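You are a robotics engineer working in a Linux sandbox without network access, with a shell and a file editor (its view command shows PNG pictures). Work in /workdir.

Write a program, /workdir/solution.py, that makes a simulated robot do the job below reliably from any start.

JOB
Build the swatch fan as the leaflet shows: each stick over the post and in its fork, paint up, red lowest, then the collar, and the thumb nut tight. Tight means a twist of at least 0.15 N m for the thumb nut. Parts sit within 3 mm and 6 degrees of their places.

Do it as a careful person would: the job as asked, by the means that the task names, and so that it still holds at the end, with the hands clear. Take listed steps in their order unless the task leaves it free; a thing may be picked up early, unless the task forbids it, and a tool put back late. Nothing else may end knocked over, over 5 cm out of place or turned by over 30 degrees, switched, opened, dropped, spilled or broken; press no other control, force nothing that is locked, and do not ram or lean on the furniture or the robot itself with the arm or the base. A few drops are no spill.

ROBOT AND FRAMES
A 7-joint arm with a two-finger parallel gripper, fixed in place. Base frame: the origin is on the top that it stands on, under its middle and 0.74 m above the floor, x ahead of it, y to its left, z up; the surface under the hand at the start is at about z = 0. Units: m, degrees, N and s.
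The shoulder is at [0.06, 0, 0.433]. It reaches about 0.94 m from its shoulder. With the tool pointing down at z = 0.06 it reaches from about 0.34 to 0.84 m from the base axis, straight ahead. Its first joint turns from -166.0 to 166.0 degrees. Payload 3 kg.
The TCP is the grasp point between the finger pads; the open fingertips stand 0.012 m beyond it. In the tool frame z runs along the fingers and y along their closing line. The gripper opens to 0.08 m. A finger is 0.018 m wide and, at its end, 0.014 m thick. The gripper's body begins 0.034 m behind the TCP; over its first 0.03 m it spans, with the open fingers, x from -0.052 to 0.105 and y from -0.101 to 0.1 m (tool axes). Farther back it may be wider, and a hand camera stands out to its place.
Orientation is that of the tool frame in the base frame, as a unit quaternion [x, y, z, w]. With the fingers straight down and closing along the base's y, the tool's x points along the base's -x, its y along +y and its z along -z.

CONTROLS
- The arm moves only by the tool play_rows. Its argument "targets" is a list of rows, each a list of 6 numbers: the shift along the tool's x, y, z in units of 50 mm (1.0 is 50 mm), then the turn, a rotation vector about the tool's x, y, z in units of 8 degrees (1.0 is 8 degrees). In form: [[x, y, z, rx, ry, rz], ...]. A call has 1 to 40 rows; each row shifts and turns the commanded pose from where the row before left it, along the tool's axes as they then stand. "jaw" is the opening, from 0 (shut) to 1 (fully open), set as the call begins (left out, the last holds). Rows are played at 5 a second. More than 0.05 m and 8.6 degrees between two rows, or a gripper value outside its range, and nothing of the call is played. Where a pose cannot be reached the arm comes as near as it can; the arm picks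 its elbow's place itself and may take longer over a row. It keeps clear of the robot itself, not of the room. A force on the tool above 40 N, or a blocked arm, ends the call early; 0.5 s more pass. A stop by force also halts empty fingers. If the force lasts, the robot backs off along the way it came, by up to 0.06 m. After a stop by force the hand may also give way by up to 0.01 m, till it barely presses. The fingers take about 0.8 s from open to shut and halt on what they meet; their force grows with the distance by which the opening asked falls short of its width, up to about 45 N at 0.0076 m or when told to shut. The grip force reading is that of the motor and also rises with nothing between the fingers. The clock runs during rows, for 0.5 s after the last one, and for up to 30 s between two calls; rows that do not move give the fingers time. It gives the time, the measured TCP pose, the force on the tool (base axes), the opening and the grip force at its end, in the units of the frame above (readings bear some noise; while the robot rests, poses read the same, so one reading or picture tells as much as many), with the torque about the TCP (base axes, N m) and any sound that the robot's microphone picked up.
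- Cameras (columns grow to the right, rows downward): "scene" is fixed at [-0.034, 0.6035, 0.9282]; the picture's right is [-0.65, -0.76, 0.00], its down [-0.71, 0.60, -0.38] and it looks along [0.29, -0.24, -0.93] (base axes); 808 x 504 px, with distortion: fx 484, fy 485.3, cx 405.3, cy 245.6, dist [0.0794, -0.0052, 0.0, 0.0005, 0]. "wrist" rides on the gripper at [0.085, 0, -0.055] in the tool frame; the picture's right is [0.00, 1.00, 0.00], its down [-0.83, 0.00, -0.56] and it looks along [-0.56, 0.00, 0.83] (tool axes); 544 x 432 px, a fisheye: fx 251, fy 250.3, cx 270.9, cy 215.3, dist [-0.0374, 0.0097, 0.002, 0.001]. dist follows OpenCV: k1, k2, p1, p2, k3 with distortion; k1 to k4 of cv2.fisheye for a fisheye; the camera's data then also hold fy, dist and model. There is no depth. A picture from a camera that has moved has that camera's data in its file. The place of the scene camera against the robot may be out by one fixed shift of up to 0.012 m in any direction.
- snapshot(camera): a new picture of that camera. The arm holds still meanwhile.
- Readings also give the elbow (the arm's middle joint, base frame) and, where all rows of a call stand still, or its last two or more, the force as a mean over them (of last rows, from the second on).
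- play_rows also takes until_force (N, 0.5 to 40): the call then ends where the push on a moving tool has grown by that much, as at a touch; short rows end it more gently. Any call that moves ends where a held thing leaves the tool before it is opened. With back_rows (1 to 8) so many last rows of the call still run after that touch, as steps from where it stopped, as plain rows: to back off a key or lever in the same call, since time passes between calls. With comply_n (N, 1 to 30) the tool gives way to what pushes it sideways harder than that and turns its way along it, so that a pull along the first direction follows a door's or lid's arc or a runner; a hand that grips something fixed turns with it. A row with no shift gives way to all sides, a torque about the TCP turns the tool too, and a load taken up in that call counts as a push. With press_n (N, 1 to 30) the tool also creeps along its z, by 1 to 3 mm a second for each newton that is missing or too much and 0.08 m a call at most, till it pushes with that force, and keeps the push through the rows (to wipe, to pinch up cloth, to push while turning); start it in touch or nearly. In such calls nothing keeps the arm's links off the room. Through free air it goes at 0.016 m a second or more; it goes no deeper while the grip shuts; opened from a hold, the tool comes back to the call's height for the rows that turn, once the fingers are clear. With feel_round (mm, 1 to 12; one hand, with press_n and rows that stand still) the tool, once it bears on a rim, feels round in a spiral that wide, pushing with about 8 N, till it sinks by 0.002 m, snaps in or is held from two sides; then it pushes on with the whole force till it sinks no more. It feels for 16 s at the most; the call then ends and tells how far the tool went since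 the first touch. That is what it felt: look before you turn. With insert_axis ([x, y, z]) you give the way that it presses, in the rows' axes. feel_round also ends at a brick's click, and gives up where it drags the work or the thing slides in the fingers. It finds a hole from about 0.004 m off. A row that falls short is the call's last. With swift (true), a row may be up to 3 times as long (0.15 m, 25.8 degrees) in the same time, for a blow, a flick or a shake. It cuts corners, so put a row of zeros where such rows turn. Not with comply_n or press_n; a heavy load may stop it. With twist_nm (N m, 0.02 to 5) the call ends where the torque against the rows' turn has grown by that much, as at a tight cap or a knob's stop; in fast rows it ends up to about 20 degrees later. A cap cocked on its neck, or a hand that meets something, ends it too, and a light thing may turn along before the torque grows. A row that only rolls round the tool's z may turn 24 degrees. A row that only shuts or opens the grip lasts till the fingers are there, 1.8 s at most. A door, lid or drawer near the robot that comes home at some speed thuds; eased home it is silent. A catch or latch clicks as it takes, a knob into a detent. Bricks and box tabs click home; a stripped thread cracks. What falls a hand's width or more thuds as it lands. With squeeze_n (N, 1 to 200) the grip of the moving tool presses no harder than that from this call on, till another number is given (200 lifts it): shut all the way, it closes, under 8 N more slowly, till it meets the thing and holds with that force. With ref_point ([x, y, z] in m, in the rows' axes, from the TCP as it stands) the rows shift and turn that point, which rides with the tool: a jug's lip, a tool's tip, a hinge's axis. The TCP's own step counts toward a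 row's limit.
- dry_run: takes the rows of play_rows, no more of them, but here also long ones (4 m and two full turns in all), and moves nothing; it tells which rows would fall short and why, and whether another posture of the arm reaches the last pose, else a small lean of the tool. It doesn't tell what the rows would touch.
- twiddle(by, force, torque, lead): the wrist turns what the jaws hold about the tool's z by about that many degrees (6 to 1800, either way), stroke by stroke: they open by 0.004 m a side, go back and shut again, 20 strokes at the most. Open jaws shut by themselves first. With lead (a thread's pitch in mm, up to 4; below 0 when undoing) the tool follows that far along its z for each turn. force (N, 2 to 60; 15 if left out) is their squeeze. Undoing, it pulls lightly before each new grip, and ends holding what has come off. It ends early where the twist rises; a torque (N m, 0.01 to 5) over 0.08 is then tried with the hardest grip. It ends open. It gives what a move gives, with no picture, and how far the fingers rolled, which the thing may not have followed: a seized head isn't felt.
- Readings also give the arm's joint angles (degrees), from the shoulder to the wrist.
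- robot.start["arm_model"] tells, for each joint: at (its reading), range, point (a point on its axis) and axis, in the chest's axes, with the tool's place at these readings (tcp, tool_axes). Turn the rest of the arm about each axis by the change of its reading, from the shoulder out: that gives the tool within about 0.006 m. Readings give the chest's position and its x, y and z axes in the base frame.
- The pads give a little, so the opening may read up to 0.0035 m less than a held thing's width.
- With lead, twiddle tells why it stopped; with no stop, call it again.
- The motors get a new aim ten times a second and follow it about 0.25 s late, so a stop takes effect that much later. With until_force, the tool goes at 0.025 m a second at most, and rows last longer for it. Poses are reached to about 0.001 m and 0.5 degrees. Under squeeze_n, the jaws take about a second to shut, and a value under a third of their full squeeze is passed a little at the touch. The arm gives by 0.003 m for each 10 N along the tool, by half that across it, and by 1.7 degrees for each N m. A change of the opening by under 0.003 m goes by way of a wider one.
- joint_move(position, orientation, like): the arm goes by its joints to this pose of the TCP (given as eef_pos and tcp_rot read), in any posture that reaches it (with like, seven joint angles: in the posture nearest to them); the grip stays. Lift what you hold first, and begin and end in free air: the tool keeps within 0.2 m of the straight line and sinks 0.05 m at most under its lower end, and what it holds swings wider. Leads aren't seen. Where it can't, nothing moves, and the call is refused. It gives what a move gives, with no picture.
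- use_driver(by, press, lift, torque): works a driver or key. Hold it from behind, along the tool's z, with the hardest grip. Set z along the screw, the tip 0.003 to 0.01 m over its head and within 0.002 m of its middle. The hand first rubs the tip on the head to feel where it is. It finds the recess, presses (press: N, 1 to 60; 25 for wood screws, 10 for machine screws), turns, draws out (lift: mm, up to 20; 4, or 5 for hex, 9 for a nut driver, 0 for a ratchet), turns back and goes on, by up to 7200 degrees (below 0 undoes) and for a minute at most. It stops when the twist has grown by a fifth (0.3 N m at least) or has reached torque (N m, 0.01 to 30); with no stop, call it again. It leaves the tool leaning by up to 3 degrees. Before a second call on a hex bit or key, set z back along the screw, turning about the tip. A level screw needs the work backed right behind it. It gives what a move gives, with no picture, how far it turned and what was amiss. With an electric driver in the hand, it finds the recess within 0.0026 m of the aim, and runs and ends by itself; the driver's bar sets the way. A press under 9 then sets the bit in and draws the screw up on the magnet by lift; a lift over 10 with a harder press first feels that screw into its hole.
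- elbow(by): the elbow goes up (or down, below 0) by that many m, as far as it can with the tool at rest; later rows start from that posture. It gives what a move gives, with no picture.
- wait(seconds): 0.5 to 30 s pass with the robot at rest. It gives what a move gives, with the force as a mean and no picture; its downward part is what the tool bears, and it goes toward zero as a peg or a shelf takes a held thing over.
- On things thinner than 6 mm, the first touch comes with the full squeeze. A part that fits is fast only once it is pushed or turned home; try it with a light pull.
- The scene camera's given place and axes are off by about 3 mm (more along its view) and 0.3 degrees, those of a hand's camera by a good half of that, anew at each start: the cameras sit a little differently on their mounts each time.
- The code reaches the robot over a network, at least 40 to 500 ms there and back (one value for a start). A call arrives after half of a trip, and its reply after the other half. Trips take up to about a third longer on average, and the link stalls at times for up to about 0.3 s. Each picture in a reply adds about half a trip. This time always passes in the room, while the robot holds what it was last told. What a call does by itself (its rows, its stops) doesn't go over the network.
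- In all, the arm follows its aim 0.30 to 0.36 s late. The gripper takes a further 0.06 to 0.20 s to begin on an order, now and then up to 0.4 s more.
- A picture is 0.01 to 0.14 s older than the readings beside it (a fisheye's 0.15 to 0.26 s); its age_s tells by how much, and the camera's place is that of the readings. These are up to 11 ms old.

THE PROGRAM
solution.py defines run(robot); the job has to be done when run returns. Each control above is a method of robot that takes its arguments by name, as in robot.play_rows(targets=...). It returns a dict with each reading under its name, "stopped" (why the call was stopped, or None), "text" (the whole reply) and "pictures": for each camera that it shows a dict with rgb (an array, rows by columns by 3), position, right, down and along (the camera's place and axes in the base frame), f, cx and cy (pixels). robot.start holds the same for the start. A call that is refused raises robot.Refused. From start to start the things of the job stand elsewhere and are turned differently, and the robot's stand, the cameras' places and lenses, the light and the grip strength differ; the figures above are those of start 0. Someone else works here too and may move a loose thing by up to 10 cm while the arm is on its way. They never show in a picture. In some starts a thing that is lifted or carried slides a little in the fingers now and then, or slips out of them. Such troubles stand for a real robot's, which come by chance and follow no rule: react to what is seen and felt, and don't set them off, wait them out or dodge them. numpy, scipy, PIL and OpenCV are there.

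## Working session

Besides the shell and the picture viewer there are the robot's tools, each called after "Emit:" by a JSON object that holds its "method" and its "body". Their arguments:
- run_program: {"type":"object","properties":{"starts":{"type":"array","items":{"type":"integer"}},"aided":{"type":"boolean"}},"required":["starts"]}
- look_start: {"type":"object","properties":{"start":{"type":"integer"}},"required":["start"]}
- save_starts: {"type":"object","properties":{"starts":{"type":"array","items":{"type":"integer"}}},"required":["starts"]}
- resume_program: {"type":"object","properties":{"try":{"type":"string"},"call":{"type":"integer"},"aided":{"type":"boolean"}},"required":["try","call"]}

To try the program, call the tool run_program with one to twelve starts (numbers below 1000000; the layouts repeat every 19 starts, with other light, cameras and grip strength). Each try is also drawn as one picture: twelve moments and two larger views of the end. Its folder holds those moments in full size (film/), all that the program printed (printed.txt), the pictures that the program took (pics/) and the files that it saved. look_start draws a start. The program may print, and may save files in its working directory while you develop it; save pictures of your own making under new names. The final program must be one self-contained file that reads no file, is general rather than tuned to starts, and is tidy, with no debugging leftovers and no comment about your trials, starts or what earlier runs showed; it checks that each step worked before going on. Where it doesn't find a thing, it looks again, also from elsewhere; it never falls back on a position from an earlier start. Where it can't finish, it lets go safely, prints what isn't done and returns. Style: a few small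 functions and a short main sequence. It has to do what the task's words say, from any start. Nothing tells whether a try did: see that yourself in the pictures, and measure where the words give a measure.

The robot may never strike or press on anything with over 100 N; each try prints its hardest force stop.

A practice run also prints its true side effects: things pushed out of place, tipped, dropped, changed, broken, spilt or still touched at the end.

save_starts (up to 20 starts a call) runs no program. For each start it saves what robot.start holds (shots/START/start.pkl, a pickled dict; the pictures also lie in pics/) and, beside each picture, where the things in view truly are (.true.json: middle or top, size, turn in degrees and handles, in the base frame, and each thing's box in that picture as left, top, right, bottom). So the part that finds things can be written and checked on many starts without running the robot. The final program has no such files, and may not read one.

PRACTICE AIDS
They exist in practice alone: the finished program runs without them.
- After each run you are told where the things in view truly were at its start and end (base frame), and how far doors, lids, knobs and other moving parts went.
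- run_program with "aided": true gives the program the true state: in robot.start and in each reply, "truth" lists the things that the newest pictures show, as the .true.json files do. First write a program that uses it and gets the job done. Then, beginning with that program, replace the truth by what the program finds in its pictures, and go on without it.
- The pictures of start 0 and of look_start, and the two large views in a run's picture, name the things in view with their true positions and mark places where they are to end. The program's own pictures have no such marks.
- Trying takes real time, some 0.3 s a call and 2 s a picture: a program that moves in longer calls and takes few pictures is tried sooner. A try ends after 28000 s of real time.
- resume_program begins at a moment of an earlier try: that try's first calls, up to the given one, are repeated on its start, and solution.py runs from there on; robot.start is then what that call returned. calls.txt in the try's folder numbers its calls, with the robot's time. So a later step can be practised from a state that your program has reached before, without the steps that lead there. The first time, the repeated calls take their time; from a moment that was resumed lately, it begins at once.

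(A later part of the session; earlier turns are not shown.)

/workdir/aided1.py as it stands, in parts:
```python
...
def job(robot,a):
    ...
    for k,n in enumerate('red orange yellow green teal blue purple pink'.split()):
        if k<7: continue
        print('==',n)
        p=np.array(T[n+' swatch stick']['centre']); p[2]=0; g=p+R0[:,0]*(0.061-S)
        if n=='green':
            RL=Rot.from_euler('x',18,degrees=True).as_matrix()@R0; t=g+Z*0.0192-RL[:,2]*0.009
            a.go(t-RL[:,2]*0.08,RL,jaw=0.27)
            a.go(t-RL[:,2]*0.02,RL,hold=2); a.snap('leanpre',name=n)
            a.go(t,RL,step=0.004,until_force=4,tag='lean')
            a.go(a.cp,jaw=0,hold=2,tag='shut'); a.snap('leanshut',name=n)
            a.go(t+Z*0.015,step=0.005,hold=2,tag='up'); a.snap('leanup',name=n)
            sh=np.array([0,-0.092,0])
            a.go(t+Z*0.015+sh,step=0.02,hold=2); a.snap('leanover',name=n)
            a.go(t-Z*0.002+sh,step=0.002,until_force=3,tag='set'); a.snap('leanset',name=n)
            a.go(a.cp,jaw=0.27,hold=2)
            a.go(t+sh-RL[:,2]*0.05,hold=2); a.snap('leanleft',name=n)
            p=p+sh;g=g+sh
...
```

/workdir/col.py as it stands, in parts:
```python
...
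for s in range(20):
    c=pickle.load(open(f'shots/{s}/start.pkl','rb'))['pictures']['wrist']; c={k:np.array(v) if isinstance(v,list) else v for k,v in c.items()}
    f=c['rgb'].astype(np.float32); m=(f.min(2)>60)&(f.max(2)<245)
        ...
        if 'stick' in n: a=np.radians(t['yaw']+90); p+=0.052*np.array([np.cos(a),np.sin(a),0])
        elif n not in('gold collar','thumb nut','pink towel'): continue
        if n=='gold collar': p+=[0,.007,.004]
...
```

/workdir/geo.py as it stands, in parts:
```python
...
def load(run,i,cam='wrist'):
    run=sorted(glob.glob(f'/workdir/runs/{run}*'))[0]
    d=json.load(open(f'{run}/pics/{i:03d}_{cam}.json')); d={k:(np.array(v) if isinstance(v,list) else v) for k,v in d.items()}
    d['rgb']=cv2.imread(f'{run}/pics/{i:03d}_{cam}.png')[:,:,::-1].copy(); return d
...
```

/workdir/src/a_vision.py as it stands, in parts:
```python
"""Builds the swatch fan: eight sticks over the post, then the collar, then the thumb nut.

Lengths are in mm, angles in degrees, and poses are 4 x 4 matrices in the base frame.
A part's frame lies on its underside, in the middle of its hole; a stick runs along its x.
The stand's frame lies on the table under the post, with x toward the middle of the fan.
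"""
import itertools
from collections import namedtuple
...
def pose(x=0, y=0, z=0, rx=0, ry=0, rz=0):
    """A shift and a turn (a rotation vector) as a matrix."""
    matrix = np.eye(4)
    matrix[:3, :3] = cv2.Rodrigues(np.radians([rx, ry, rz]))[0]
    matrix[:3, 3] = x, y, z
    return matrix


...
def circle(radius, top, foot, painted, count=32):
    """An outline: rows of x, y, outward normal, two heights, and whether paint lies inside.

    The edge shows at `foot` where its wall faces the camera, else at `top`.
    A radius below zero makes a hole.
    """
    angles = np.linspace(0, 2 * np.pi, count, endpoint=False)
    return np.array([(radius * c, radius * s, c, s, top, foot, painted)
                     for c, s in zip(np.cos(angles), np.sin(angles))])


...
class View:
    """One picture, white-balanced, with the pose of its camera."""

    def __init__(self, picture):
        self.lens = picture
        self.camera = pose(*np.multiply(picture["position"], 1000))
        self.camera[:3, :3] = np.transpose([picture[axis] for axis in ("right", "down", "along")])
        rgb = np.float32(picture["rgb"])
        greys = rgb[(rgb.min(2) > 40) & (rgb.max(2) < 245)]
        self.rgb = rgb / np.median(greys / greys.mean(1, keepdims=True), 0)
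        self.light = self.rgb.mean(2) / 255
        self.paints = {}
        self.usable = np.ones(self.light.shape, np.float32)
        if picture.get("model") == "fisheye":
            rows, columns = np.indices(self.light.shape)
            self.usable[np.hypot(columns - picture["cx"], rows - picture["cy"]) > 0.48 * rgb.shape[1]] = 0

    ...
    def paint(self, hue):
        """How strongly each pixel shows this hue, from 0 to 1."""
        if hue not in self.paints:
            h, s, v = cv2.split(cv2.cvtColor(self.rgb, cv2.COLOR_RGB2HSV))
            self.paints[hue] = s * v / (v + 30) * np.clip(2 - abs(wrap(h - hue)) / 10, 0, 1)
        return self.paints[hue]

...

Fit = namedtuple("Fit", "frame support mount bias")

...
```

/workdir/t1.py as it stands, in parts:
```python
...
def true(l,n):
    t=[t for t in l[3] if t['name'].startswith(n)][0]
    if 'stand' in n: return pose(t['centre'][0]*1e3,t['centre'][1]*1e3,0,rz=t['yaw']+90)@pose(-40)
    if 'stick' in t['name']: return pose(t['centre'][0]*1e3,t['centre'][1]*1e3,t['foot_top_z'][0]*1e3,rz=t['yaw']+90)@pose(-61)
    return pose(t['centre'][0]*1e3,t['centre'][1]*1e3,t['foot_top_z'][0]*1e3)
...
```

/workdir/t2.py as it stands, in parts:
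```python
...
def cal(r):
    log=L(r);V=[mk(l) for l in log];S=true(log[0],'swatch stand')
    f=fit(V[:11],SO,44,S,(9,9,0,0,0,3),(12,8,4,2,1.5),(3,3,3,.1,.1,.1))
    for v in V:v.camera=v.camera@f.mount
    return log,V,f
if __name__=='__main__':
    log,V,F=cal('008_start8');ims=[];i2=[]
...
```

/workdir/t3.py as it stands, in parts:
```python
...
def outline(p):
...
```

View /workdir/v/a.png

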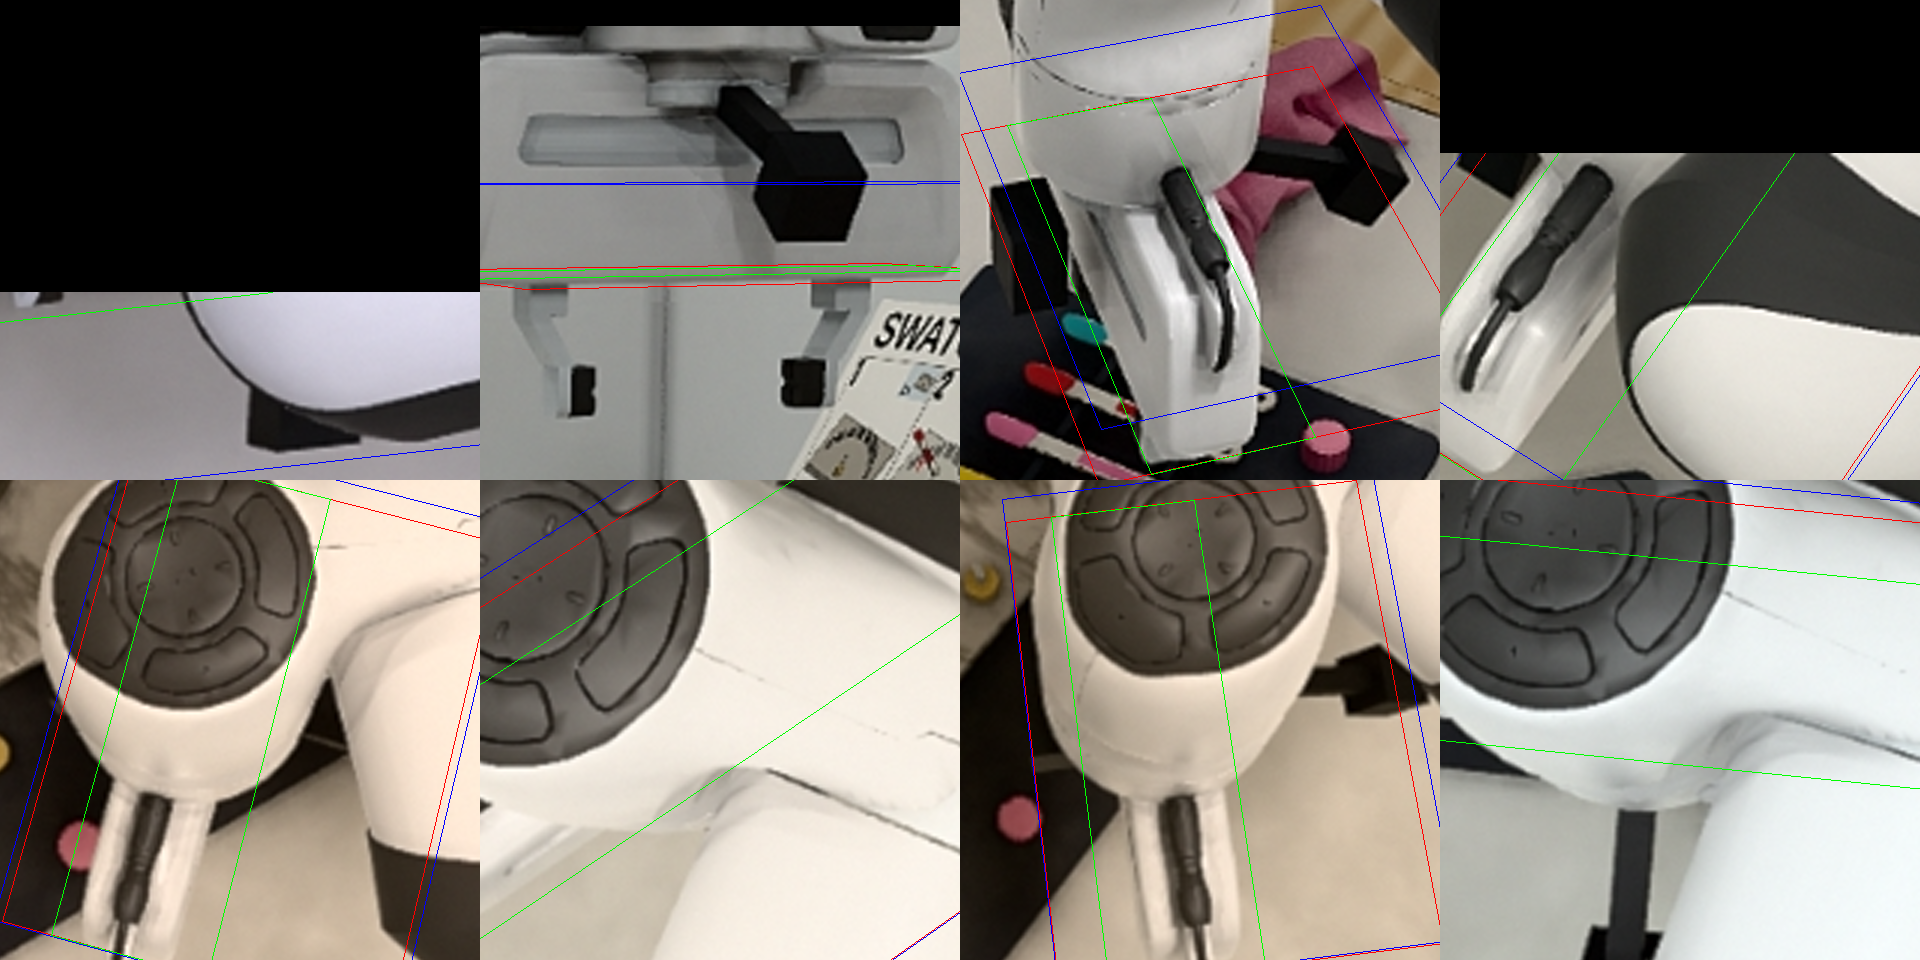

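```bash
cd /workdir && cat > core.py <<'E'
"""Builds the swatch fan: eight sticks over the post, then the collar, then the thumb nut.

Lengths are in mm, angles in degrees, and poses are 4 x 4 matrices in the base frame.
A part's frame lies on its underside, in the middle of its hole; a stick runs along its x.
The stand's frame lies on the table under the post, with x toward the middle of the fan.
The board's frame is the stand's when that sits in its usual place on the board.
"""
from collections import namedtuple
from itertools import permutations, product

import cv2
import numpy as np
from numpy.linalg import inv, norm
from scipy.ndimage import gaussian_filter1d
from scipy.spatial.transform import Rotation


class Retry(Exception):
    """This attempt at a part failed; another may work."""


class GiveUp(Exception):
    """The job cannot be finished."""


# ---------------------------------------------------------------- geometry

def pose(x=0, y=0, z=0, rx=0, ry=0, rz=0):
    """A shift and a turn (a rotation vector) as a matrix."""
    matrix = np.eye(4)
    matrix[:3, :3] = cv2.Rodrigues(np.radians([rx, ry, rz]))[0]
    matrix[:3, 3] = x, y, z
    return matrix


def apply(frame, points):
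    return np.asarray(points, float) @ frame[:3, :3].T + frame[:3, 3]


def offset(start, goal):
    """The six numbers of the pose that leads from start to goal, in start's axes."""
    step = inv(start) @ goal
    return np.r_[step[:3, 3], np.degrees(Rotation.from_matrix(step[:3, :3]).as_rotvec())]


def heading(frame):
    return np.degrees(np.arctan2(frame[1, 0], frame[0, 0]))


def tilt(frame):
    return np.degrees(np.arccos(min(1, abs(frame[2, 2]))))


def at_height(frame, z):
    return pose(z=z - frame[2, 3]) @ frame


def wrap(angle):
    return (angle + 180) % 360 - 180


def lattice(xs, ys, zs):
    return np.stack(np.meshgrid(xs, ys, zs, indexing="ij"), -1).reshape(-1, 3).astype(float)


# ---------------------------------------------------------------- the kit
# An outline has a row for each edge point: x, y, the outward normal, the height of the edge,
# its height where its wall faces the camera (NaN: not to be used then), and whether it
# bounds paint or else something white.

def circle(radius, top, foot, painted, count=32):
    """A radius below zero makes a hole."""
    angles = np.linspace(0, 2 * np.pi, count, endpoint=False)
    return np.array([(radius * c, radius * s, c, s, top, foot, painted)
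                     for c, s in zip(np.cos(angles), np.sin(angles))])


def sides(xs, half, *edge):
    return [(x, sign * half, 0, sign, *edge) for x in xs for sign in (1, -1)]


def end(x, sign, ys, *edge):
    return [(x, y, sign, 0, *edge) for y in ys]


def stick_outline():
    white, label, nail = (2.2, 0.6, False), (2.2, 2.2, True), (3.3, 3.3, True)
    ring, across = circle(9.15, *white), range(-3, 4)
    return np.vstack([
        ring[ring[:, 2] < 0.6], circle(-3.35, *white, count=16), sides(range(12, 98, 6), 6.1, *white),
        sides(range(34, 68, 4), 4.35, *label), end(30.6, -1, across, *label), end(70.6, 1, across, *label),
        sides(range(104, 116, 3), 8.3, *nail), end(101, -1, across, *nail), end(131.5, 1, (-1, 0, 1), *nail)])


def stand_outline():
    marble, across = (STAND_TOP, np.nan, False), range(-100, 101, 4)
    return np.vstack([sides(range(-20, 101, 4), 105, *marble), end(-25, -1, across, *marble),
                      end(105, 1, across, *marble), circle(11, BOSS_TOP, STAND_TOP, True)])


BOARD_TOP, RAIL_TOP, STAND_TOP, BOSS_TOP, POST_TOP = 6, 18, 24, 36, 68
FORK_RADIUS = 85
GOLD = 44
HUES = {"red": 357, "orange": 27, "yellow": 50, "green": 129, "teal": 185, "blue": 222, "purple": 273, "pink": 332}
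DOWN = pose(ry=180)

# seat: its place in the stand's frame; hold: the TCP's height over its underside in a good grip
Part = namedtuple("Part", "name hue outline width height seat hold")
STICKS = [Part(f"{colour} stick", hue, stick_outline(), 12, 2.4, pose(z=BOSS_TOP + 2.4 * k, rz=70 - 20 * k), 9.2)
          for k, (colour, hue) in enumerate(HUES.items())]
COLLAR = Part("collar", GOLD, circle(11, 8, 0, True, 48), 22, 8, pose(z=55.2), 13.5)
NUT = Part("thumb nut", 341, circle(12.8, 17, 0, True, 48), 26, 17, pose(z=63.5), 16)
PARTS = STICKS + [COLLAR, NUT]
STAND_OUTLINE = stand_outline()


def is_stick(part):
    return part is not COLLAR and part is not NUT


def middle(part, place):
    return apply(place, (61 * is_stick(part), 0, part.height / 2))


# ---------------------------------------------------------------- seeing

def sample(image, pixels):
    return cv2.remap(image, np.float32(pixels), None, cv2.INTER_CUBIC)


class View:
    """One picture, white-balanced, with the pose of its camera."""

    def __init__(self, picture):
        self.lens = picture
        self.camera = pose(*np.multiply(picture["position"], 1000))
        self.camera[:3, :3] = np.transpose([picture[axis] for axis in ("right", "down", "along")])
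        rgb = np.float32(picture["rgb"])
        greys = rgb[(rgb.min(2) > 40) & (rgb.max(2) < 245)]
        self.rgb = rgb / np.median(greys / greys.mean(1, keepdims=True), 0)
        self.light = self.rgb.mean(2) / 255
        self.paints = {}
        self.usable = np.ones(self.light.shape, np.float32)
        if picture.get("model") == "fisheye":
            rows, columns = np.indices(self.light.shape)
            self.usable[np.hypot(columns - picture["cx"], rows - picture["cy"]) > 0.48 * rgb.shape[1]] = 0

    def project(self, points, mount=np.eye(4)):
        """The pixels at which points of the base frame show, with the camera moved by mount."""
        x, y, z = np.moveaxis(apply(inv(self.camera @ mount), points), -1, 0)
        lens, k, radius = self.lens, self.lens.get("dist", [0] * 5), np.hypot(x, y) + 1e-9
        if lens.get("model") == "fisheye":
            angle = np.minimum(np.arctan2(radius, z), 1.4)
            scale = angle * np.polyval([k[3], k[2], k[1], k[0], 1], angle ** 2) / radius
        else:
            slope = np.minimum(radius / np.maximum(z, 1), 1.5)
            scale = slope * np.polyval([k[4], k[1], k[0], 1], slope ** 2) / radius
        return np.stack([x * scale, y * scale], -1) * (lens["f"], lens.get("fy", lens["f"])) + (lens["cx"], lens["cy"])

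    def hide(self, points):
        """Leaves out what the convex body round these points covers."""
        cv2.fillConvexPoly(self.usable, cv2.convexHull(np.int32(self.project(points).round())), 0)

    def paint(self, hue):
        """How strongly each pixel shows this hue, from 0 to 1."""
        if hue not in self.paints:
            h, s, v = cv2.split(cv2.cvtColor(self.rgb, cv2.COLOR_RGB2HSV))
            self.paints[hue] = s * v / (v + 30) * np.clip(2 - abs(wrap(h - hue)) / 10, 0, 1)
        return self.paints[hue]

    def edges(self, outline, hue, frame, mount, reach):
        """Searches across an outline, reach pixels either way, for the edge in the picture.

        Gives, for the points in view: their places on the part, the outline's normals in the
        picture, the edge's pixels (NaN where none is found) and which of them bound paint.
        """
        eye = (inv(frame) @ self.camera)[:2, 3]
        facing = ((eye - outline[:, :2]) * outline[:, 2:4]).sum(1) > 0
        heights, painted = np.where(facing, outline[:, 5], outline[:, 4]), outline[:, 6].astype(int)
        points = np.c_[outline[:, :2], np.nan_to_num(heights)]
        pixels = self.project(apply(frame, points), mount)
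        shown = np.isfinite(heights) & (sample(self.usable, pixels[None])[0] > 0.9)
        along = self.project(apply(frame, points + outline[:, [3, 2, 2]] * (-0.1, 0.1, 0)), mount) - pixels
        normals = along[:, ::-1] * (-1, 1) / (norm(along, axis=1, keepdims=True) + 1e-12)
        steps = np.arange(-reach - 2, reach + 2.01, 0.125)
        lines = pixels[:, None] + steps[:, None] * normals[:, None]
        profiles = np.where(painted[:, None], sample(self.paint(hue), lines), sample(self.light, lines))
        fall = -8 * gaussian_filter1d(profiles, 6, axis=1, order=1)
        peaks = (fall >= np.roll(fall, 1, 1)) & (fall > np.roll(fall, -1, 1)) & (abs(steps) <= reach) & (fall > 0.025)
        best = (peaks * fall / (1 + (steps / reach) ** 2)).argmax(1)
        found = pixels + np.where(peaks.any(1), steps[best], np.nan)[:, None] * normals
        return points[shown], normals[shown], found[shown], painted[shown]


Fit = namedtuple("Fit", "frame support mount")


def fit(views, outline, hue, frame, slack, reaches=(8, 4, 2, 1.5), mount_slack=(0,) * 6):
    """Lays an outline on the edges in the views; slack is how far each axis of its pose may give.

    Also solves for the camera's mount, and for how far white and paint bleed in the picture.
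    The support is the share of the outline in view that ends up on an edge.
    """
    scale = np.r_[slack, mount_slack, 0.4, 0.4]
    state, unit = np.zeros(len(scale)), np.eye(len(scale))

    def unpack(values):
        shift, mount, bleed = np.split(values * scale, [6, 12])
        return frame @ pose(*shift), pose(*mount), bleed

    def misses(values):
        placed, mount, bleed = unpack(values)
        return np.concatenate([((view.project(apply(placed, points), mount) - found) * normals).sum(1) + bleed[painted]
                               for view, (points, normals, found, painted) in zip(views, matches)])

    for reach in reaches:
        matches = [view.edges(outline, hue, *unpack(state)[:2], reach) for view in views]
        miss, step = misses(state), np.zeros(len(state))
        seen = np.isfinite(miss)
        slopes = np.array([(misses(state + nudge / 1000) - miss)[seen] * 1000 for nudge in unit])
        for width in reach * np.array([1, 0.6, 0.4, 0.3, 0.3, 0.3]):
            weighted = slopes / (1 + ((miss[seen] + step @ slopes) / width) ** 2)
            step = -np.linalg.solve(weighted @ slopes.T + unit, weighted @ miss[seen] + state)
        state = state + step
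    hits = abs(np.nan_to_num(misses(state), nan=9)) < 1
    placed, mount, _ = unpack(state)
    return Fit(placed, hits.sum() / max(len(hits), len(outline) / 2), mount)


def best_fit(fits):
    return max(fits, key=lambda found: found.support, default=Fit(None, 0, None))


def match_plan(view, centre, span, headings, xs, ys):
    """Slides a plan of the light stand on its black board, cut to xs and ys, over a top-down
    copy of the view. Gives the best score and the stand's frame for it."""
    cell = xs.step
    x, y = np.meshgrid(xs, ys, indexing="ij")
    plan = np.float32((abs(x + 5) < 155) & (abs(y) < 330) & ((abs(x - 40) > 65) | (abs(y) > 105)))
    steps = np.arange(-span, span + 1, cell)
    ground = lattice(steps, steps, [RAIL_TOP]).reshape(len(steps), -1, 3)
    white = np.percentile(view.light[view.usable > 0], 80)
    dark = np.float32(np.clip((0.45 - view.light / white) * 8, -1, 1) * view.usable)
    top = sample(dark, view.project(ground + (*centre[:2], 0)))
    results = []
    for angle in headings:
        turn = cv2.getRotationMatrix2D((span / cell, span / cell), -float(angle), 1)
        scores = cv2.matchTemplate(cv2.warpAffine(top, turn, top.shape), plan - plan.mean(), cv2.TM_CCORR)
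        row, column = np.unravel_index(scores.argmax(), scores.shape)
        frame = pose(*centre[:2], rz=angle) @ pose(steps[row] - xs[0], steps[column] - ys[0])
        results.append((scores.max() / abs(plan - plan.mean()).sum(), frame))
    return max(results, key=lambda result: result[0])


def match_board(view):
    return match_plan(view, (300, 0), 1000, range(0, 360, 3), range(-190, 170, 5), range(-360, 361, 5))


def guesses(view, part, board):
    """Rough poses of a part, from the spots of its colour in front of the leaflet."""
    xs, ys, cell = np.arange(-330, 165, 1.5), np.arange(-480, 480, 1.5), 1.5
    pixels = view.project(apply(board, lattice(xs, ys, [RAIL_TOP]))).reshape(len(xs), -1, 2)
    painted = np.uint8(sample(view.paint(part.hue) * view.usable, pixels) > 0.25)
    _, _, stats, centres = cv2.connectedComponentsWithStats(cv2.morphologyEx(painted, cv2.MORPH_OPEN, np.ones((3, 3))))
    eye = view.camera[:3, 3]
    rays = [apply(board, (xs[0] + row * cell, ys[0] + column * cell, RAIL_TOP)) - eye
            for (column, row), area in zip(centres, stats[:, 4] * cell ** 2) if 80 < area < 1800]

    def spot(ray, z):
        return eye + ray * (z - eye[2]) / ray[2]

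    if not is_stick(part):
        for ray, z in product(rays, (BOARD_TOP, STAND_TOP, 45, 60)):
            yield pose(*spot(ray, z + part.height / 2)[:2], z, rz=heading(board))
        return
    for (label, nail), z, rise in product(permutations(rays, 2), (8, 20, 32, 44, 56), (0, -18, 18)):
        x, y, _ = run = spot(nail, z + rise) - spot(label, z)
        if abs(norm(run) - 64.5) < 5 and min(z + rise, z - rise) > -5:
            slope = np.degrees(np.arctan2(rise, np.hypot(x, y)))
            yield pose(*spot(label, z), rz=np.degrees(np.arctan2(y, x))) @ pose(ry=-slope) @ pose(-50.6, 0, -2.2)


def fit_part(views, part, place):
    return fit(views, part.outline, part.hue, place, (6, 6, 6, 2, 6, 6) if is_stick(part) else (6, 6, 4, 8, 8, 0))


# ---------------------------------------------------------------- the arm

SHOULDER = np.array([60, 0, 433])
FINGERTIP = 12.4


def polar(tool):
    x, y, _ = tool[:3, 3] - SHOULDER
    return np.array([np.hypot(x, y), np.degrees(np.arctan2(y, x)), tool[2, 3]])


def wrist_angle(tool):
    """About how far the last joint stands from the middle of its range."""
    return wrap(polar(tool)[1] - heading(tool) + 225)


def stretch(tool):
    """The distance from the shoulder to the wrist."""
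    back = tool[:3, 3] - 207 * tool[:3, 2] - SHOULDER
    along = back @ tool[:3, 2]
    return np.hypot(along, np.sqrt(back @ back - along ** 2) - 88)


def rows_between(start, goal, pace, ease=False):
    """Rows along an arc round the base, turning the way that the last joint allows."""
    first, last = polar(start), polar(goal)
    spin = last[1] - first[1] + wrist_angle(start) - wrist_angle(goal)
    lean = offset(pose(rz=spin) @ start, goal)[3:]
    length = norm((last - first) * (1, np.radians(max(first[0], last[0])), 1))
    shares = np.linspace(0, 1, int(max(length / pace, (abs(spin) + norm(lean)) / 8) * (1 + ease)) + 2)
    path = []
    for share in shares * (2 - shares) if ease else shares:
        radius, azimuth, z = first + share * (last - first)
        path.append(pose(rz=share * spin) @ start @ pose(0, 0, 0, *share * lean))
        path[-1][:3, 3] = apply(pose(*SHOULDER[:2], rz=azimuth), (radius, 0, z))
    return [(offset(a, b) / (50, 50, 50, 8, 8, 8)).tolist() for a, b in zip(path, path[1:])]


def hand_boxes(opening):
    """The hand as boxes (lowest and highest corner) in the tool frame, swept back along its z."""
    half = opening / 2
    return [((-10, -half - 15, -300), (10, half + 15, FINGERTIP)), ((-13, -half - 28, -300), (13, half + 28, -10)),
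            ((-30, -102, -300), (30, 102, -34)), ((-54, -35, -300), (107, 35, -34))]


class Arm:
    """Moves the tool to poses and takes pictures with the hand's camera."""

    def __init__(self, robot):
        self.robot = robot
        self.held = None
        self.read(robot.start)
        self.bracket = inv(self.tool) @ View(robot.start["pictures"]["wrist"]).camera
        self.mount = np.eye(4)

    def read(self, reply):
        self.tool = self.aim = pose(*np.multiply(reply["eef_pos"], 1000))
        self.tool[:3, :3] = Rotation.from_quat(reply["tcp_rot"]).as_matrix()
        self.opening = reply["width"] * 1000
        if self.held and (self.opening < self.held.width / 2 or "left the tool" in (reply["stopped"] or "")):
            self.held = None
            raise Retry("it slipped out of the fingers")
        return reply

    def move(self, goal, pace=40, touch=None, opening=None):
        """Goes to goal at pace mm a row, or till a touch of so many N. Tells whether it got there."""
        start, options = self.aim, {}
        if touch:
            options["until_force"] = touch
        if opening is not None:
            options["jaw"] = opening / 80
        rows = rows_between(start, goal, pace, ease=bool(touch)) + [[0] * 6] * (0 if touch else 2)
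        for first in range(0, len(rows), 40):
            reply = self.read(self.robot.play_rows(targets=rows[first:first + 40], **options))
            if reply["stopped"] or "out of reach" in reply["text"]:
                return False
        self.aim = goal @ pose(*0.3 * offset(goal, self.tool))
        return True

    def go(self, goal, **options):
        if not self.move(goal, **options):
            raise Retry("the arm did not get through")

    def travel(self, goal, opening=None):
        """Goes to goal by way of a height that clears the post."""
        z = max(POST_TOP + 24, goal[2, 3])
        if self.tool[2, 3] < POST_TOP + 20:
            self.go(at_height(self.aim, POST_TOP + 24), pace=15)
        self.go(at_height(goal, z), opening=opening)
        if z > goal[2, 3]:
            self.go(goal, pace=12)

    def reaches(self, *goals):
        if any(stretch(goal) > 713 or abs(wrist_angle(goal)) > 158 for goal in goals):
            return False
        rows = [row for a, b in zip((self.aim,) + goals, goals) for row in rows_between(a, b, 100)]
        return len(rows) > 40 or "would fall short" not in self.robot.dry_run(targets=rows)["text"]

    def grip(self, opening):
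        self.move(self.aim, opening=opening)

    def release(self, opening):
        self.held = None
        self.grip(opening)

    def look(self):
        view = View(self.robot.snapshot(camera="wrist")["pictures"]["wrist"])
        view.tool = view.camera @ inv(self.bracket)
        view.camera = view.camera @ self.mount
        for side in (1, -1):
            view.hide(apply(view.tool, lattice((-10, 10), side * (self.opening / 2 + np.array([2, 17])), (-12, 14))))
            view.hide(apply(view.tool, lattice((-14, 14), side * (self.opening / 2 + np.array([8, 30])), (-36, -10))))
        view.hide(apply(view.tool, lattice((-30, 18), range(-100, 101, 20), (-90, -36))))
        return view


# ---------------------------------------------------------------- the workplace

class Bench:
    """What is known of the board, the stand and the parts, and the ways of looking for them."""

    def __init__(self, arm):
        self.arm = arm
        self.board = self.stand = None
        self.places = {}
        self.done = []

    def find_board(self):
        """Finds the board from afar and confirms it from above; gives that view."""
        arm = self.arm
        views = [View(picture) for picture in arm.robot.start["pictures"].values()]
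        arm.move(at_height(arm.aim, 350))
        for azimuth in (0, 45, -45, 80, -80, 20, -20):
            score, self.board = max(map(match_board, views), key=lambda result: result[0])
            for _ in range(3):
                if score > 0.3:
                    rough = self.board
                    arm.move(rough @ pose(-20, 0, 350) @ DOWN)
                    view = arm.look()
                    score, self.board = match_board(view)
                    if score > 0.55 and norm(offset(rough, self.board)) < 40:
                        return view
            arm.move(pose(*SHOULDER[:2], rz=azimuth) @ pose(450, 0, 350) @ DOWN)
            views = [arm.look(), View(arm.robot.snapshot(camera="scene")["pictures"]["scene"])]
        raise GiveUp("the work board was not found")

    def find_stand(self, view):
        angles = heading(self.board) + np.arange(-44, 45, 2)
        _, rough = match_plan(view, self.board[:3, 3], 300, angles, range(-45, 126, 2), range(-125, 126, 2))
        return fit([view], STAND_OUTLINE, GOLD, rough, (9, 9, 2, 0, 0, 3), (12, 8, 4, 2, 1.5))

    def calibrate(self, overview):
        """Measures how the camera sits on the hand, from views of the stand at several headings."""
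        self.stand = self.find_stand(overview).frame
        for _ in range(3):
            views = []
            for angle, radius, z in ((70, 70, 110), (35, 100, 160), (-70, 70, 110), (-35, 50, 100), (0, 70, 200)):
                self.arm.move(self.stand @ pose(rz=angle) @ pose(radius, 0, z) @ DOWN)
                views.append(self.arm.look())
            found = fit(views, STAND_OUTLINE, GOLD, self.stand, (9, 9, 0, 0, 0, 3), (16, 12, 8, 4, 2, 1.5),
                        mount_slack=(3, 3, 3, 0.1, 0.1, 0.1))
            if found.support > 0.75:
                self.stand, self.arm.mount = found.frame, found.mount
                return
            self.stand = self.find_stand(views[-1]).frame
        raise GiveUp("the stand could not be measured")

    def track_stand(self, view):
        """Corrects the stand's pose from a view; tells whether it is still about where it was."""
        found = fit([view], STAND_OUTLINE, GOLD, self.stand, (3, 3, 0.5, 0, 0, 2))
        if found.support > 0.35:
            self.stand = at_height(found.frame, 0)
        return found.support > 0.35

    def look_over(self, point, z):
        """Takes a picture from over a point, or from as near to there as the arm gets."""
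        x, y, _ = apply(inv(self.board), point)
        for share in (1, 0.85, 0.7, 0.5, 0.25, 0):
            tool = self.board @ pose(min(x + 60, 110) * share, y * share, z) @ DOWN
            if self.arm.reaches(tool):
                break
        self.arm.travel(tool, opening=None if self.arm.held else 60)
        return self.arm.look()

    def survey(self, view):
        """Notes where the loose parts lie; gives the names of those that the view shows."""
        seen = []
        for part in PARTS[len(self.done):]:
            rough = [place for place in guesses(view, part, self.board) if not self.look_alike(part, place)]
            found = best_fit(fit_part([view], part, place) for place in rough)
            if found.support > 0.5:
                self.places[part.name] = found.frame
                seen.append(part.name)
        return seen

    def look_alike(self, part, place):
        """Whether a round part's guess is rather the boss, or the paint of a stick."""
        if is_stick(part):
            return False
        twins = [apply(self.places[stick.name], (x, 0, 0)) for stick in STICKS for x in (50, 116)
                 if stick.name in self.places and abs(wrap(stick.hue - part.hue)) < 20]
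        return any(norm(middle(part, place) - twin) < 14 for twin in twins + [apply(self.stand, (0, 0, 30))])

    def find(self, part):
        """Looks for a part where it was last seen, then all over the board; gives a close view of it."""
        lookouts = [(0, 0, 300), (-60, 220, 220), (-60, -220, 220), (60, 120, 130), (60, -120, 130), (-140, 0, 130)]
        for x, y, z in lookouts:
            for _ in range(2 * (part.name in self.places)):
                expected = middle(part, self.places.pop(part.name))
                view = self.look_over(expected, 130)
                if part.name not in self.survey(view):
                    break
                if norm(middle(part, self.places[part.name]) - expected) < 50:
                    return view
            self.survey(self.look_over(apply(self.board, (x, y, 0)), z))
        raise GiveUp(f"the {part.name} was not found")

    def obstacles(self, but):
        """Points on top of all that the hand has to keep clear of."""
        span = np.arange
        rails = lattice((-36, -30, 30, 36), np.r_[-312:-133:4, 136:315:4], [RAIL_TOP])
        leaflet = apply(pose(165, ry=15), lattice([0], span(-300, 300, 10), span(0, 270, 10)))
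        clouds = [apply(self.board, np.vstack([rails, leaflet])),
                  apply(self.stand, lattice(span(-25, 106, 5), span(-105, 106, 5), [STAND_TOP])),
                  apply(self.stand, lattice((-8, 0, 8), (-8, 0, 8), [BOSS_TOP])),
                  apply(self.stand, lattice((-3, 3), (-3, 3), [POST_TOP]))]
        clouds += [apply(self.stand @ stick.seat, lattice((81, 89), (-9, 9), [7])) for stick in STICKS]
        clouds += [apply(self.places[part.name], part.outline[:, [0, 1, 4]])
                   for part in PARTS if part is not but and part.name in self.places]
        return np.vstack(clouds)


# ---------------------------------------------------------------- handling

def is_clear(tool, opening, obstacles):
    points = apply(inv(tool), obstacles)
    return not any(((points > low) & (points < high)).all(1).any() for low, high in hand_boxes(opening))


def grips(part, place, board):
    """Poses of the tool for gripping a part, the handiest first."""
    if is_stick(part):
        spots = [(abs(x - 42) / 4, place @ pose(x, 0, 1.2)) for x in (40, 50, 60, 32, 70, 78, 22, 88)]
    else:
        rim = np.cross(place[:3, 2], (0, 0, 1))
        spots = [pose(*apply(place, (0, 0, part.hold - 8)), rz=heading(board) + angle) for angle in range(-180, 180, 15)]
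        spots = [(abs(wrap(heading(spot) - heading(board))) / 30 + 40 * abs(rim @ spot[:3, 0]) * (tilt(place) > 8), spot)
                 for spot in spots]
    leans = (0, 6, -6, 12, -12, 18, -18, 24, -24)
    options = [(cost + 1.5 * abs(roll) + abs(pitch), spot @ pose(rx=roll, ry=pitch) @ pose(z=8 - abs(roll) / 15) @ DOWN)
               for (cost, spot), roll, pitch in product(spots, leans, leans)]
    return [tool for _, tool in sorted(options, key=lambda option: option[0])]


def first_free(bench, part, tools, spare):
    """The first of these poses at which the hand is in reach and, spare mm short of it, clear."""
    obstacles = bench.obstacles(but=part)
    for tool in tools:
        if (is_clear(tool @ pose(z=-spare), part.width + 10, obstacles)
                and bench.arm.reaches(tool @ pose(z=-70), tool)):
            return tool
    raise Retry("the hand finds no room for it")


def pick(bench, part):
    """Grips a part and lifts it; gives its pose in the tool frame."""
    arm, views = bench.arm, [bench.find(part)]
    for _ in range(3):
        place = bench.places[part.name]
        tool = first_free(bench, part, grips(part, place, bench.board), 4)
        if len(views) > 1 and norm(offset(tool @ pose(z=-30), arm.aim)) < 8:
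            break
        arm.travel(tool @ pose(z=-30), opening=part.width + 10)
        views.append(arm.look())
        found = fit_part(views, part, place)
        if fit_part(views[-1:], part, found.frame).support < 0.45 or found.support < 0.5:
            raise Retry("it is no longer where it was")
        bench.places[part.name] = found.frame
    arm.go(tool @ pose(z=-20), pace=8)
    arm.move(tool, pace=4, touch=3)
    if offset(arm.tool, tool)[2] > 6:
        raise Retry("the fingers met something on the way down")
    arm.grip(0)
    if abs(arm.opening - part.width + 1.3) > 3:
        raise Retry("the fingers did not get it")
    arm.held, grip = part, inv(arm.tool) @ place
    grip[1, 3] = 0
    arm.go(pose(z=30) @ arm.aim, pace=8)
    return in_hand(arm.look(), part, grip)


def in_hand(view, part, grip):
    """Measures the held part's pose in the tool frame, starting from the last one known."""
    slack = (3, 2, 2, 1, 3, 1) if is_stick(part) else (3, 2, 1, 2, 5, 0)
    fits = []
    for shift, angle in product((0, -6, 6), (0, -8, 8, -18, 18)):
        fits.append(fit([view], part.outline, part.hue, view.tool @ pose(shift, ry=angle) @ grip, slack))
        if fits[0].support > 0.65:
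            break
    found = best_fit(fits)
    return inv(view.tool) @ found.frame if found.support > 0.4 else grip


def is_square(part, grip):
    """Whether the part lies in the fingers well enough to go on the post."""
    x, _, z = (inv(grip) @ pose())[:3, 3]
    return tilt(grip) < 8 and z > part.hold - 3 and (26 < x < 66 if is_stick(part) else abs(grip[0, 3]) < 4)


def lay_down(bench, part, grip):
    """Sets a badly gripped part down where it can be gripped well: a stick on the rails."""
    arm = bench.arm
    if is_stick(part):
        spots = [pose(-55, side * y, RAIL_TOP) for y in (155, 201, 247, 293) for side in (1, -1)]
        spots.sort(key=lambda spot: norm((bench.board @ spot - arm.tool)[:3, 3]))
        spots += [pose(-80, -60 * side, BOARD_TOP, rz=90 * side) for side in (1, -1)]
    else:
        spots = [pose(x, y, BOARD_TOP) for x in (-75, -120) for y in (-20, -70, 100, -120, 150)]
    obstacles, tools = bench.obstacles(but=part), []
    for spot in (bench.board @ spot for spot in spots):
        upright = spot @ pose(40 * is_stick(part), 0, part.hold) @ DOWN
        near = apply(inv(spot), obstacles)
        taken = (abs(near[:, 0] - 61 * is_stick(part)) < 20 + 55 * is_stick(part)) & (abs(near[:, 1]) < 20) & (near[:, 2] > 0.5)
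        if not taken.any() and 260 < polar(upright)[0] and stretch(upright) < 705:
            tools.append(facing(part, spot, grip) @ inv(grip))
    tool = first_free(bench, part, tools, 4)
    arm.travel(pose(z=15) @ tool)
    arm.move(pose(z=-2) @ tool, pace=3, touch=3)
    bench.places[part.name] = arm.tool @ grip
    arm.release(part.width + 8)
    arm.go(arm.aim @ pose(z=-30), pace=10)


def facing(part, place, grip):
    """The place, turned for a round part so that the hand comes at it from the front."""
    return place if is_stick(part) else place @ pose(rz=180 - heading(inv(grip)))


def hover(bench, part, grip):
    """Brings the held part just over the post and measures both; gives the grip and the tool's seated pose."""
    arm = bench.arm
    for _ in range(3):
        seat = facing(part, bench.stand @ part.seat, grip)
        arm.travel(at_height(seat, POST_TOP + 8) @ inv(grip))
        view = arm.look()
        grip = in_hand(view, part, grip)
        if bench.track_stand(view):
            return grip, facing(part, bench.stand @ part.seat, grip)
        bench.stand = at_height(bench.find_stand(bench.look_over(bench.board[:3, 3], 220)).frame, 0)
    raise GiveUp("the stand was lost from sight")


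def put_on_post(bench, part, grip):
    """Threads the held part onto the post and lowers it as far as it goes."""
    arm = bench.arm
    for _ in range(4):
        if not is_square(part, grip):
            break
        grip, seat = hover(bench, part, grip)
        bench.places[part.name] = seat
        if not is_square(part, grip):
            break
        arm.go(at_height(seat, POST_TOP + 3) @ inv(grip), pace=3)
        if not arm.move(at_height(seat, POST_TOP - 6) @ inv(grip), pace=1.5, touch=3):
            reply = arm.read(arm.robot.play_rows(targets=[[0] * 6] * 5, press_n=3, feel_round=2.5))
        if part is NUT and norm((inv(seat) @ arm.tool @ grip)[:2, 3]) < 4:
            return grip
        if (arm.tool @ grip)[2, 3] < POST_TOP - 4:
            arm.move(pose(z=seat[2, 3] - (arm.tool @ grip)[2, 3]) @ arm.aim, pace=3, touch=4)
            return grip
    lay_down(bench, part, grip)
    raise Retry("it had to be set down for a better grip")


def tighten(arm):
    """Screws the nut down; tells whether it became tight."""
    arm.held = None
    for _ in range(5):
        reply = arm.read(arm.robot.twiddle(by=1800, force=15, torque=0.25, lead=1.0))
        if reply["stopped"]:
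            return "rose to the torque" in reply["stopped"]
    return False


def is_seated(bench, part, view):
    bench.track_stand(view)
    seat = bench.stand @ part.seat
    found = fit([view], part.outline, part.hue, seat, (1, 1, 3, 1, 3, 4) if is_stick(part) else (0.5, 0.5, 3, 2, 2, 0))
    hole, fork = apply(inv(seat) @ found.frame, [(0, 0, 0), (FORK_RADIUS * is_stick(part), 0, 0)])
    return found.support > 0.45 and norm(hole[:2]) < 2 and abs(hole[2]) < 5 and norm(fork) < 3


def install(bench, part):
    """Tries until the part sits in its place."""
    arm = bench.arm
    for _ in range(8):
        try:
            put_on_post(bench, part, pick(bench, part))
            fast = part is not NUT or tighten(arm)
            arm.release(part.width + 8)
            arm.go(pose(z=45) @ arm.aim, pace=12)
            if not is_stick(part):
                arm.go(bench.stand @ pose(0, 0, 125) @ DOWN)
            if is_seated(bench, part, arm.look()) and fast:
                bench.done.append(part.name)
                return
            raise Retry("it does not sit in its place")
        except Retry as trouble:
            print(f"{part.name}: {trouble}; trying again")
            let_go(arm)
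    raise GiveUp(f"the {part.name} could not be fitted")


def let_go(arm):
    """Lowers what is still held till it touches, opens the fingers and lifts the hand clear."""
    if arm.held:
        arm.held = None
        arm.move(at_height(arm.aim, FINGERTIP), pace=3, touch=3)
    arm.release(min(80, arm.opening + 8))
    arm.move(at_height(arm.aim, max(arm.tool[2, 3], POST_TOP + 50)), pace=15)


def run(robot):
    arm = Arm(robot)
    bench = Bench(arm)
    try:
        overview = bench.find_board()
        bench.calibrate(overview)
        bench.survey(overview)
        for part in PARTS:
            install(bench, part)
        arm.move(at_height(arm.aim, 220))
        print("The fan is built and the thumb nut is tight.")
    except (GiveUp, robot.Refused) as trouble:
        let_go(arm)
        print(f"Stopped: {trouble}. Not fitted: {', '.join(part.name for part in PARTS[len(bench.done):])}.")
E
cat > t5.py <<'E'
import pickle,json,time
from core import *
np.set_printoptions(suppress=True,linewidth=200,precision=2)
def truth(things):
    out={}
    for t in things:
        n=t['name']
        if 'yaw' not in t: continue
        c=np.multiply(t['centre'],1e3)
        if n=='swatch stand': out['stand']=pose(c[0],c[1],0,rz=t['yaw']+90)@pose(-40)
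        if 'stick' in n: out[n.replace('swatch ','')]=pose(c[0],c[1],t['foot_top_z'][0]*1e3,rz=t['yaw']+90)@pose(-61)
        if n in('gold collar','thumb nut'): out[n.replace('gold ','')]=pose(c[0],c[1],c[2]-(4 if 'gold' in n else 8.5))
    return out
if __name__=='__main__':
  for s in range(20):
    d=pickle.load(open(f'shots/{s}/start.pkl','rb'));T={}
    for c in('scene','wrist'):T.update(truth(json.load(open(f'shots/{s}/pics/000_{c}.true.json'))['things']))
    print(s,end=' ')
    for c in('scene','wrist'):
        t=time.time();sc,F=match_board(View(d['pictures'][c]));print(c,round(float(sc),2),offset(T['stand'],F)[[0,1,5]].round(),end=' ')
    print(round(time.time()-t,1))
E
python3 t5.py
```

```text
0 scene 0.75 [ 0. 20.  0.] wrist 0.39 [0. 0. 0.] 0.4
1 scene 0.83 [5. 0. 0.] wrist 0.41 [0. 0. 0.] 0.4
2 scene 0.79 [ 0. -5.  0.] wrist 0.5 [-10.  -0.   0.] 0.4
3 scene 0.55 [-15. -30.   0.] wrist 0.59 [5. 5. 0.] 0.5
4 scene 0.71 [-15.  15.   0.] wrist 0.44 [-5.  0.  0.] 0.4
5 scene 0.7 [ 2. 12. -0.] wrist 0.66 [-3.  2. -0.] 0.5
6 scene 0.83 [-8.  2. -0.] wrist 0.71 [ 2. -3. -0.] 0.4
7 scene 0.84 [-3.  2. -0.] wrist 0.7 [ 2.  2. -0.] 0.5
8 scene 0.79 [ 5. -5.  0.] wrist 0.73 [-5.  5.  0.] 0.5
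9 Traceback (most recent call last):
  File "/workdir/t5.py", line 20, in <module>
    t=time.time();sc,F=match_board(View(d['pictures'][c]));print(c,round(float(sc),2),offset(T['stand'],F)[[0,1,5]].round(),end=' ')
                                                                                             ~^^^^^^^^^
KeyError: 'stand'
```

```bash
cd /workdir && python3 - <<'E'
s=open('t5.py').read()
s=s.replace("    print(s,end=' ')","    print(s,end=' ');T.setdefault('stand',T['red stick']@pose(55,247,-18) if 'red stick' in T else np.eye(4))").replace("range(20)","range(9,20)")
open('t5.py','w').write(s)
E
python3 t5.py
cat > tail.py <<'E'


# ---- development logging only
import pickle as _pk, traceback as _tb, sys as _sys
np.set_printoptions(suppress=True, linewidth=200, precision=1)
_LOG, _TXT = [], []
def _say(*a): _TXT.append(' '.join(str(x) for x in a))
class _Proxy:
    def __init__(s, r): s._r = r; s.start = r.start; s.Refused = r.Refused; _LOG.append(('start', {}, r.start))
    def __getattr__(s, n):
        def call(**k):
            rep = getattr(s._r, n)(**k); _LOG.append((n, k, rep))
            who = '/'.join(f.name for f in _tb.extract_stack()[:-1] if f.name in globals() or hasattr(Bench, f.name)).replace('run/', '').replace('install/', '')
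            kk = {a: round(b, 2) if isinstance(b, float) else b for a, b in k.items() if a != 'targets'}
            if 'eef_pos' in rep: _say(len(_LOG) - 1, who, n[:4], len(k.get('targets', ())), kk or '', 't=%.0f' % rep['time'], np.multiply(rep['eef_pos'], 1000), 'F', rep['contact_force'], 'w', round(rep['width'] * 1000, 1), (rep['stopped'] or '')[:70], 'SHORT' if 'out of reach' in rep['text'] else '', *[f'{a}={rep[a]}' for a in rep if a.startswith(('fingers rolled', 'the tool went', 'sound', 'heard'))])
            else: _say(len(_LOG) - 1, who, n, rep['text'][:90].replace('\n', ' ') if n == 'dry_run' and 'fall short' in rep['text'] else '')
            return rep
        return call
def _spy(name, show, owner=None):
    f = getattr(owner, name) if owner else globals()[name]
    def g(*a, **k):
        r = f(*a, **k); _say('   >', name, show(r, *a, **k)); return r
    setattr(owner, name, g) if owner else globals().__setitem__(name, g)
_I = np.eye(4)
_spy('in_hand', lambda r, v, p, g, *a, **k: (p.name, str(offset(DOWN, r))))
_spy('is_seated', lambda r, b, p, *a, **k: (p.name, r))
_spy('first_free', lambda r, b, p, *a, **k: (p.name, 'place', str(offset(b.board, b.places.get(p.name, b.board))), 'tool', str(offset(b.board, r @ DOWN))))
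_spy('calibrate', lambda r, b, *a: (str(offset(b.board, b.stand)), str(offset(_I, b.arm.mount))), Bench)
_run = run
def run(robot):
    try: _run(_Proxy(robot))
    except Exception: _say(_tb.format_exc()); print(_tb.format_exc()[-700:])
    finally:
        print('calls', len(_LOG), 'time', [r['time'] for _, _, r in _LOG if 'time' in r][-1])
        open('log.txt', 'w').write('\n'.join(_TXT) + '\n'); _pk.dump(_LOG, open('log.pkl', 'wb'))
E
cat core.py tail.py > solution.py; df -h /workdir | tail -1
```

```text
9 scene 0.76 [-15.   0.   0.] wrist 0.23 [-10. -10. 180.] 0.5
10 scene 0.7 [ 2. -3. -0.] wrist 0.66 [ 2.  2. -0.] 0.5
11 scene 0.69 [-3. -8. -0.] wrist 0.64 [-13.   2.  -0.] 0.5
12 scene 0.51 [-3.  2. -0.] wrist 0.58 [-8. -3. -0.] 0.4
13 scene 0.63 [-3. -8. -0.] wrist 0.66 [-8.  2. -0.] 0.4
14 scene 0.77 [ 0. 15.  0.] wrist 0.33 [0. 0. 0.] 0.4
15 scene 0.63 [-8.  7. -0.] wrist 0.58 [-3.  2. -0.] 0.4
16 scene 0.76 [-3.  2. -0.] wrist 0.65 [ 2. -3. -0.] 0.4
17 scene 0.58 [ 2.  2. -0.] wrist 0.61 [-8.  2. -0.] 0.4
18 scene 0.59 [-20.   5. 180.] wrist 0.61 [-10.   0.   0.] 0.4
19 scene 0.67 [  0. -10.   0.] wrist 0.65 [-10.   0.   0.] 0.4
/dev/vda        252G  1.7G   80G   3% /
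```

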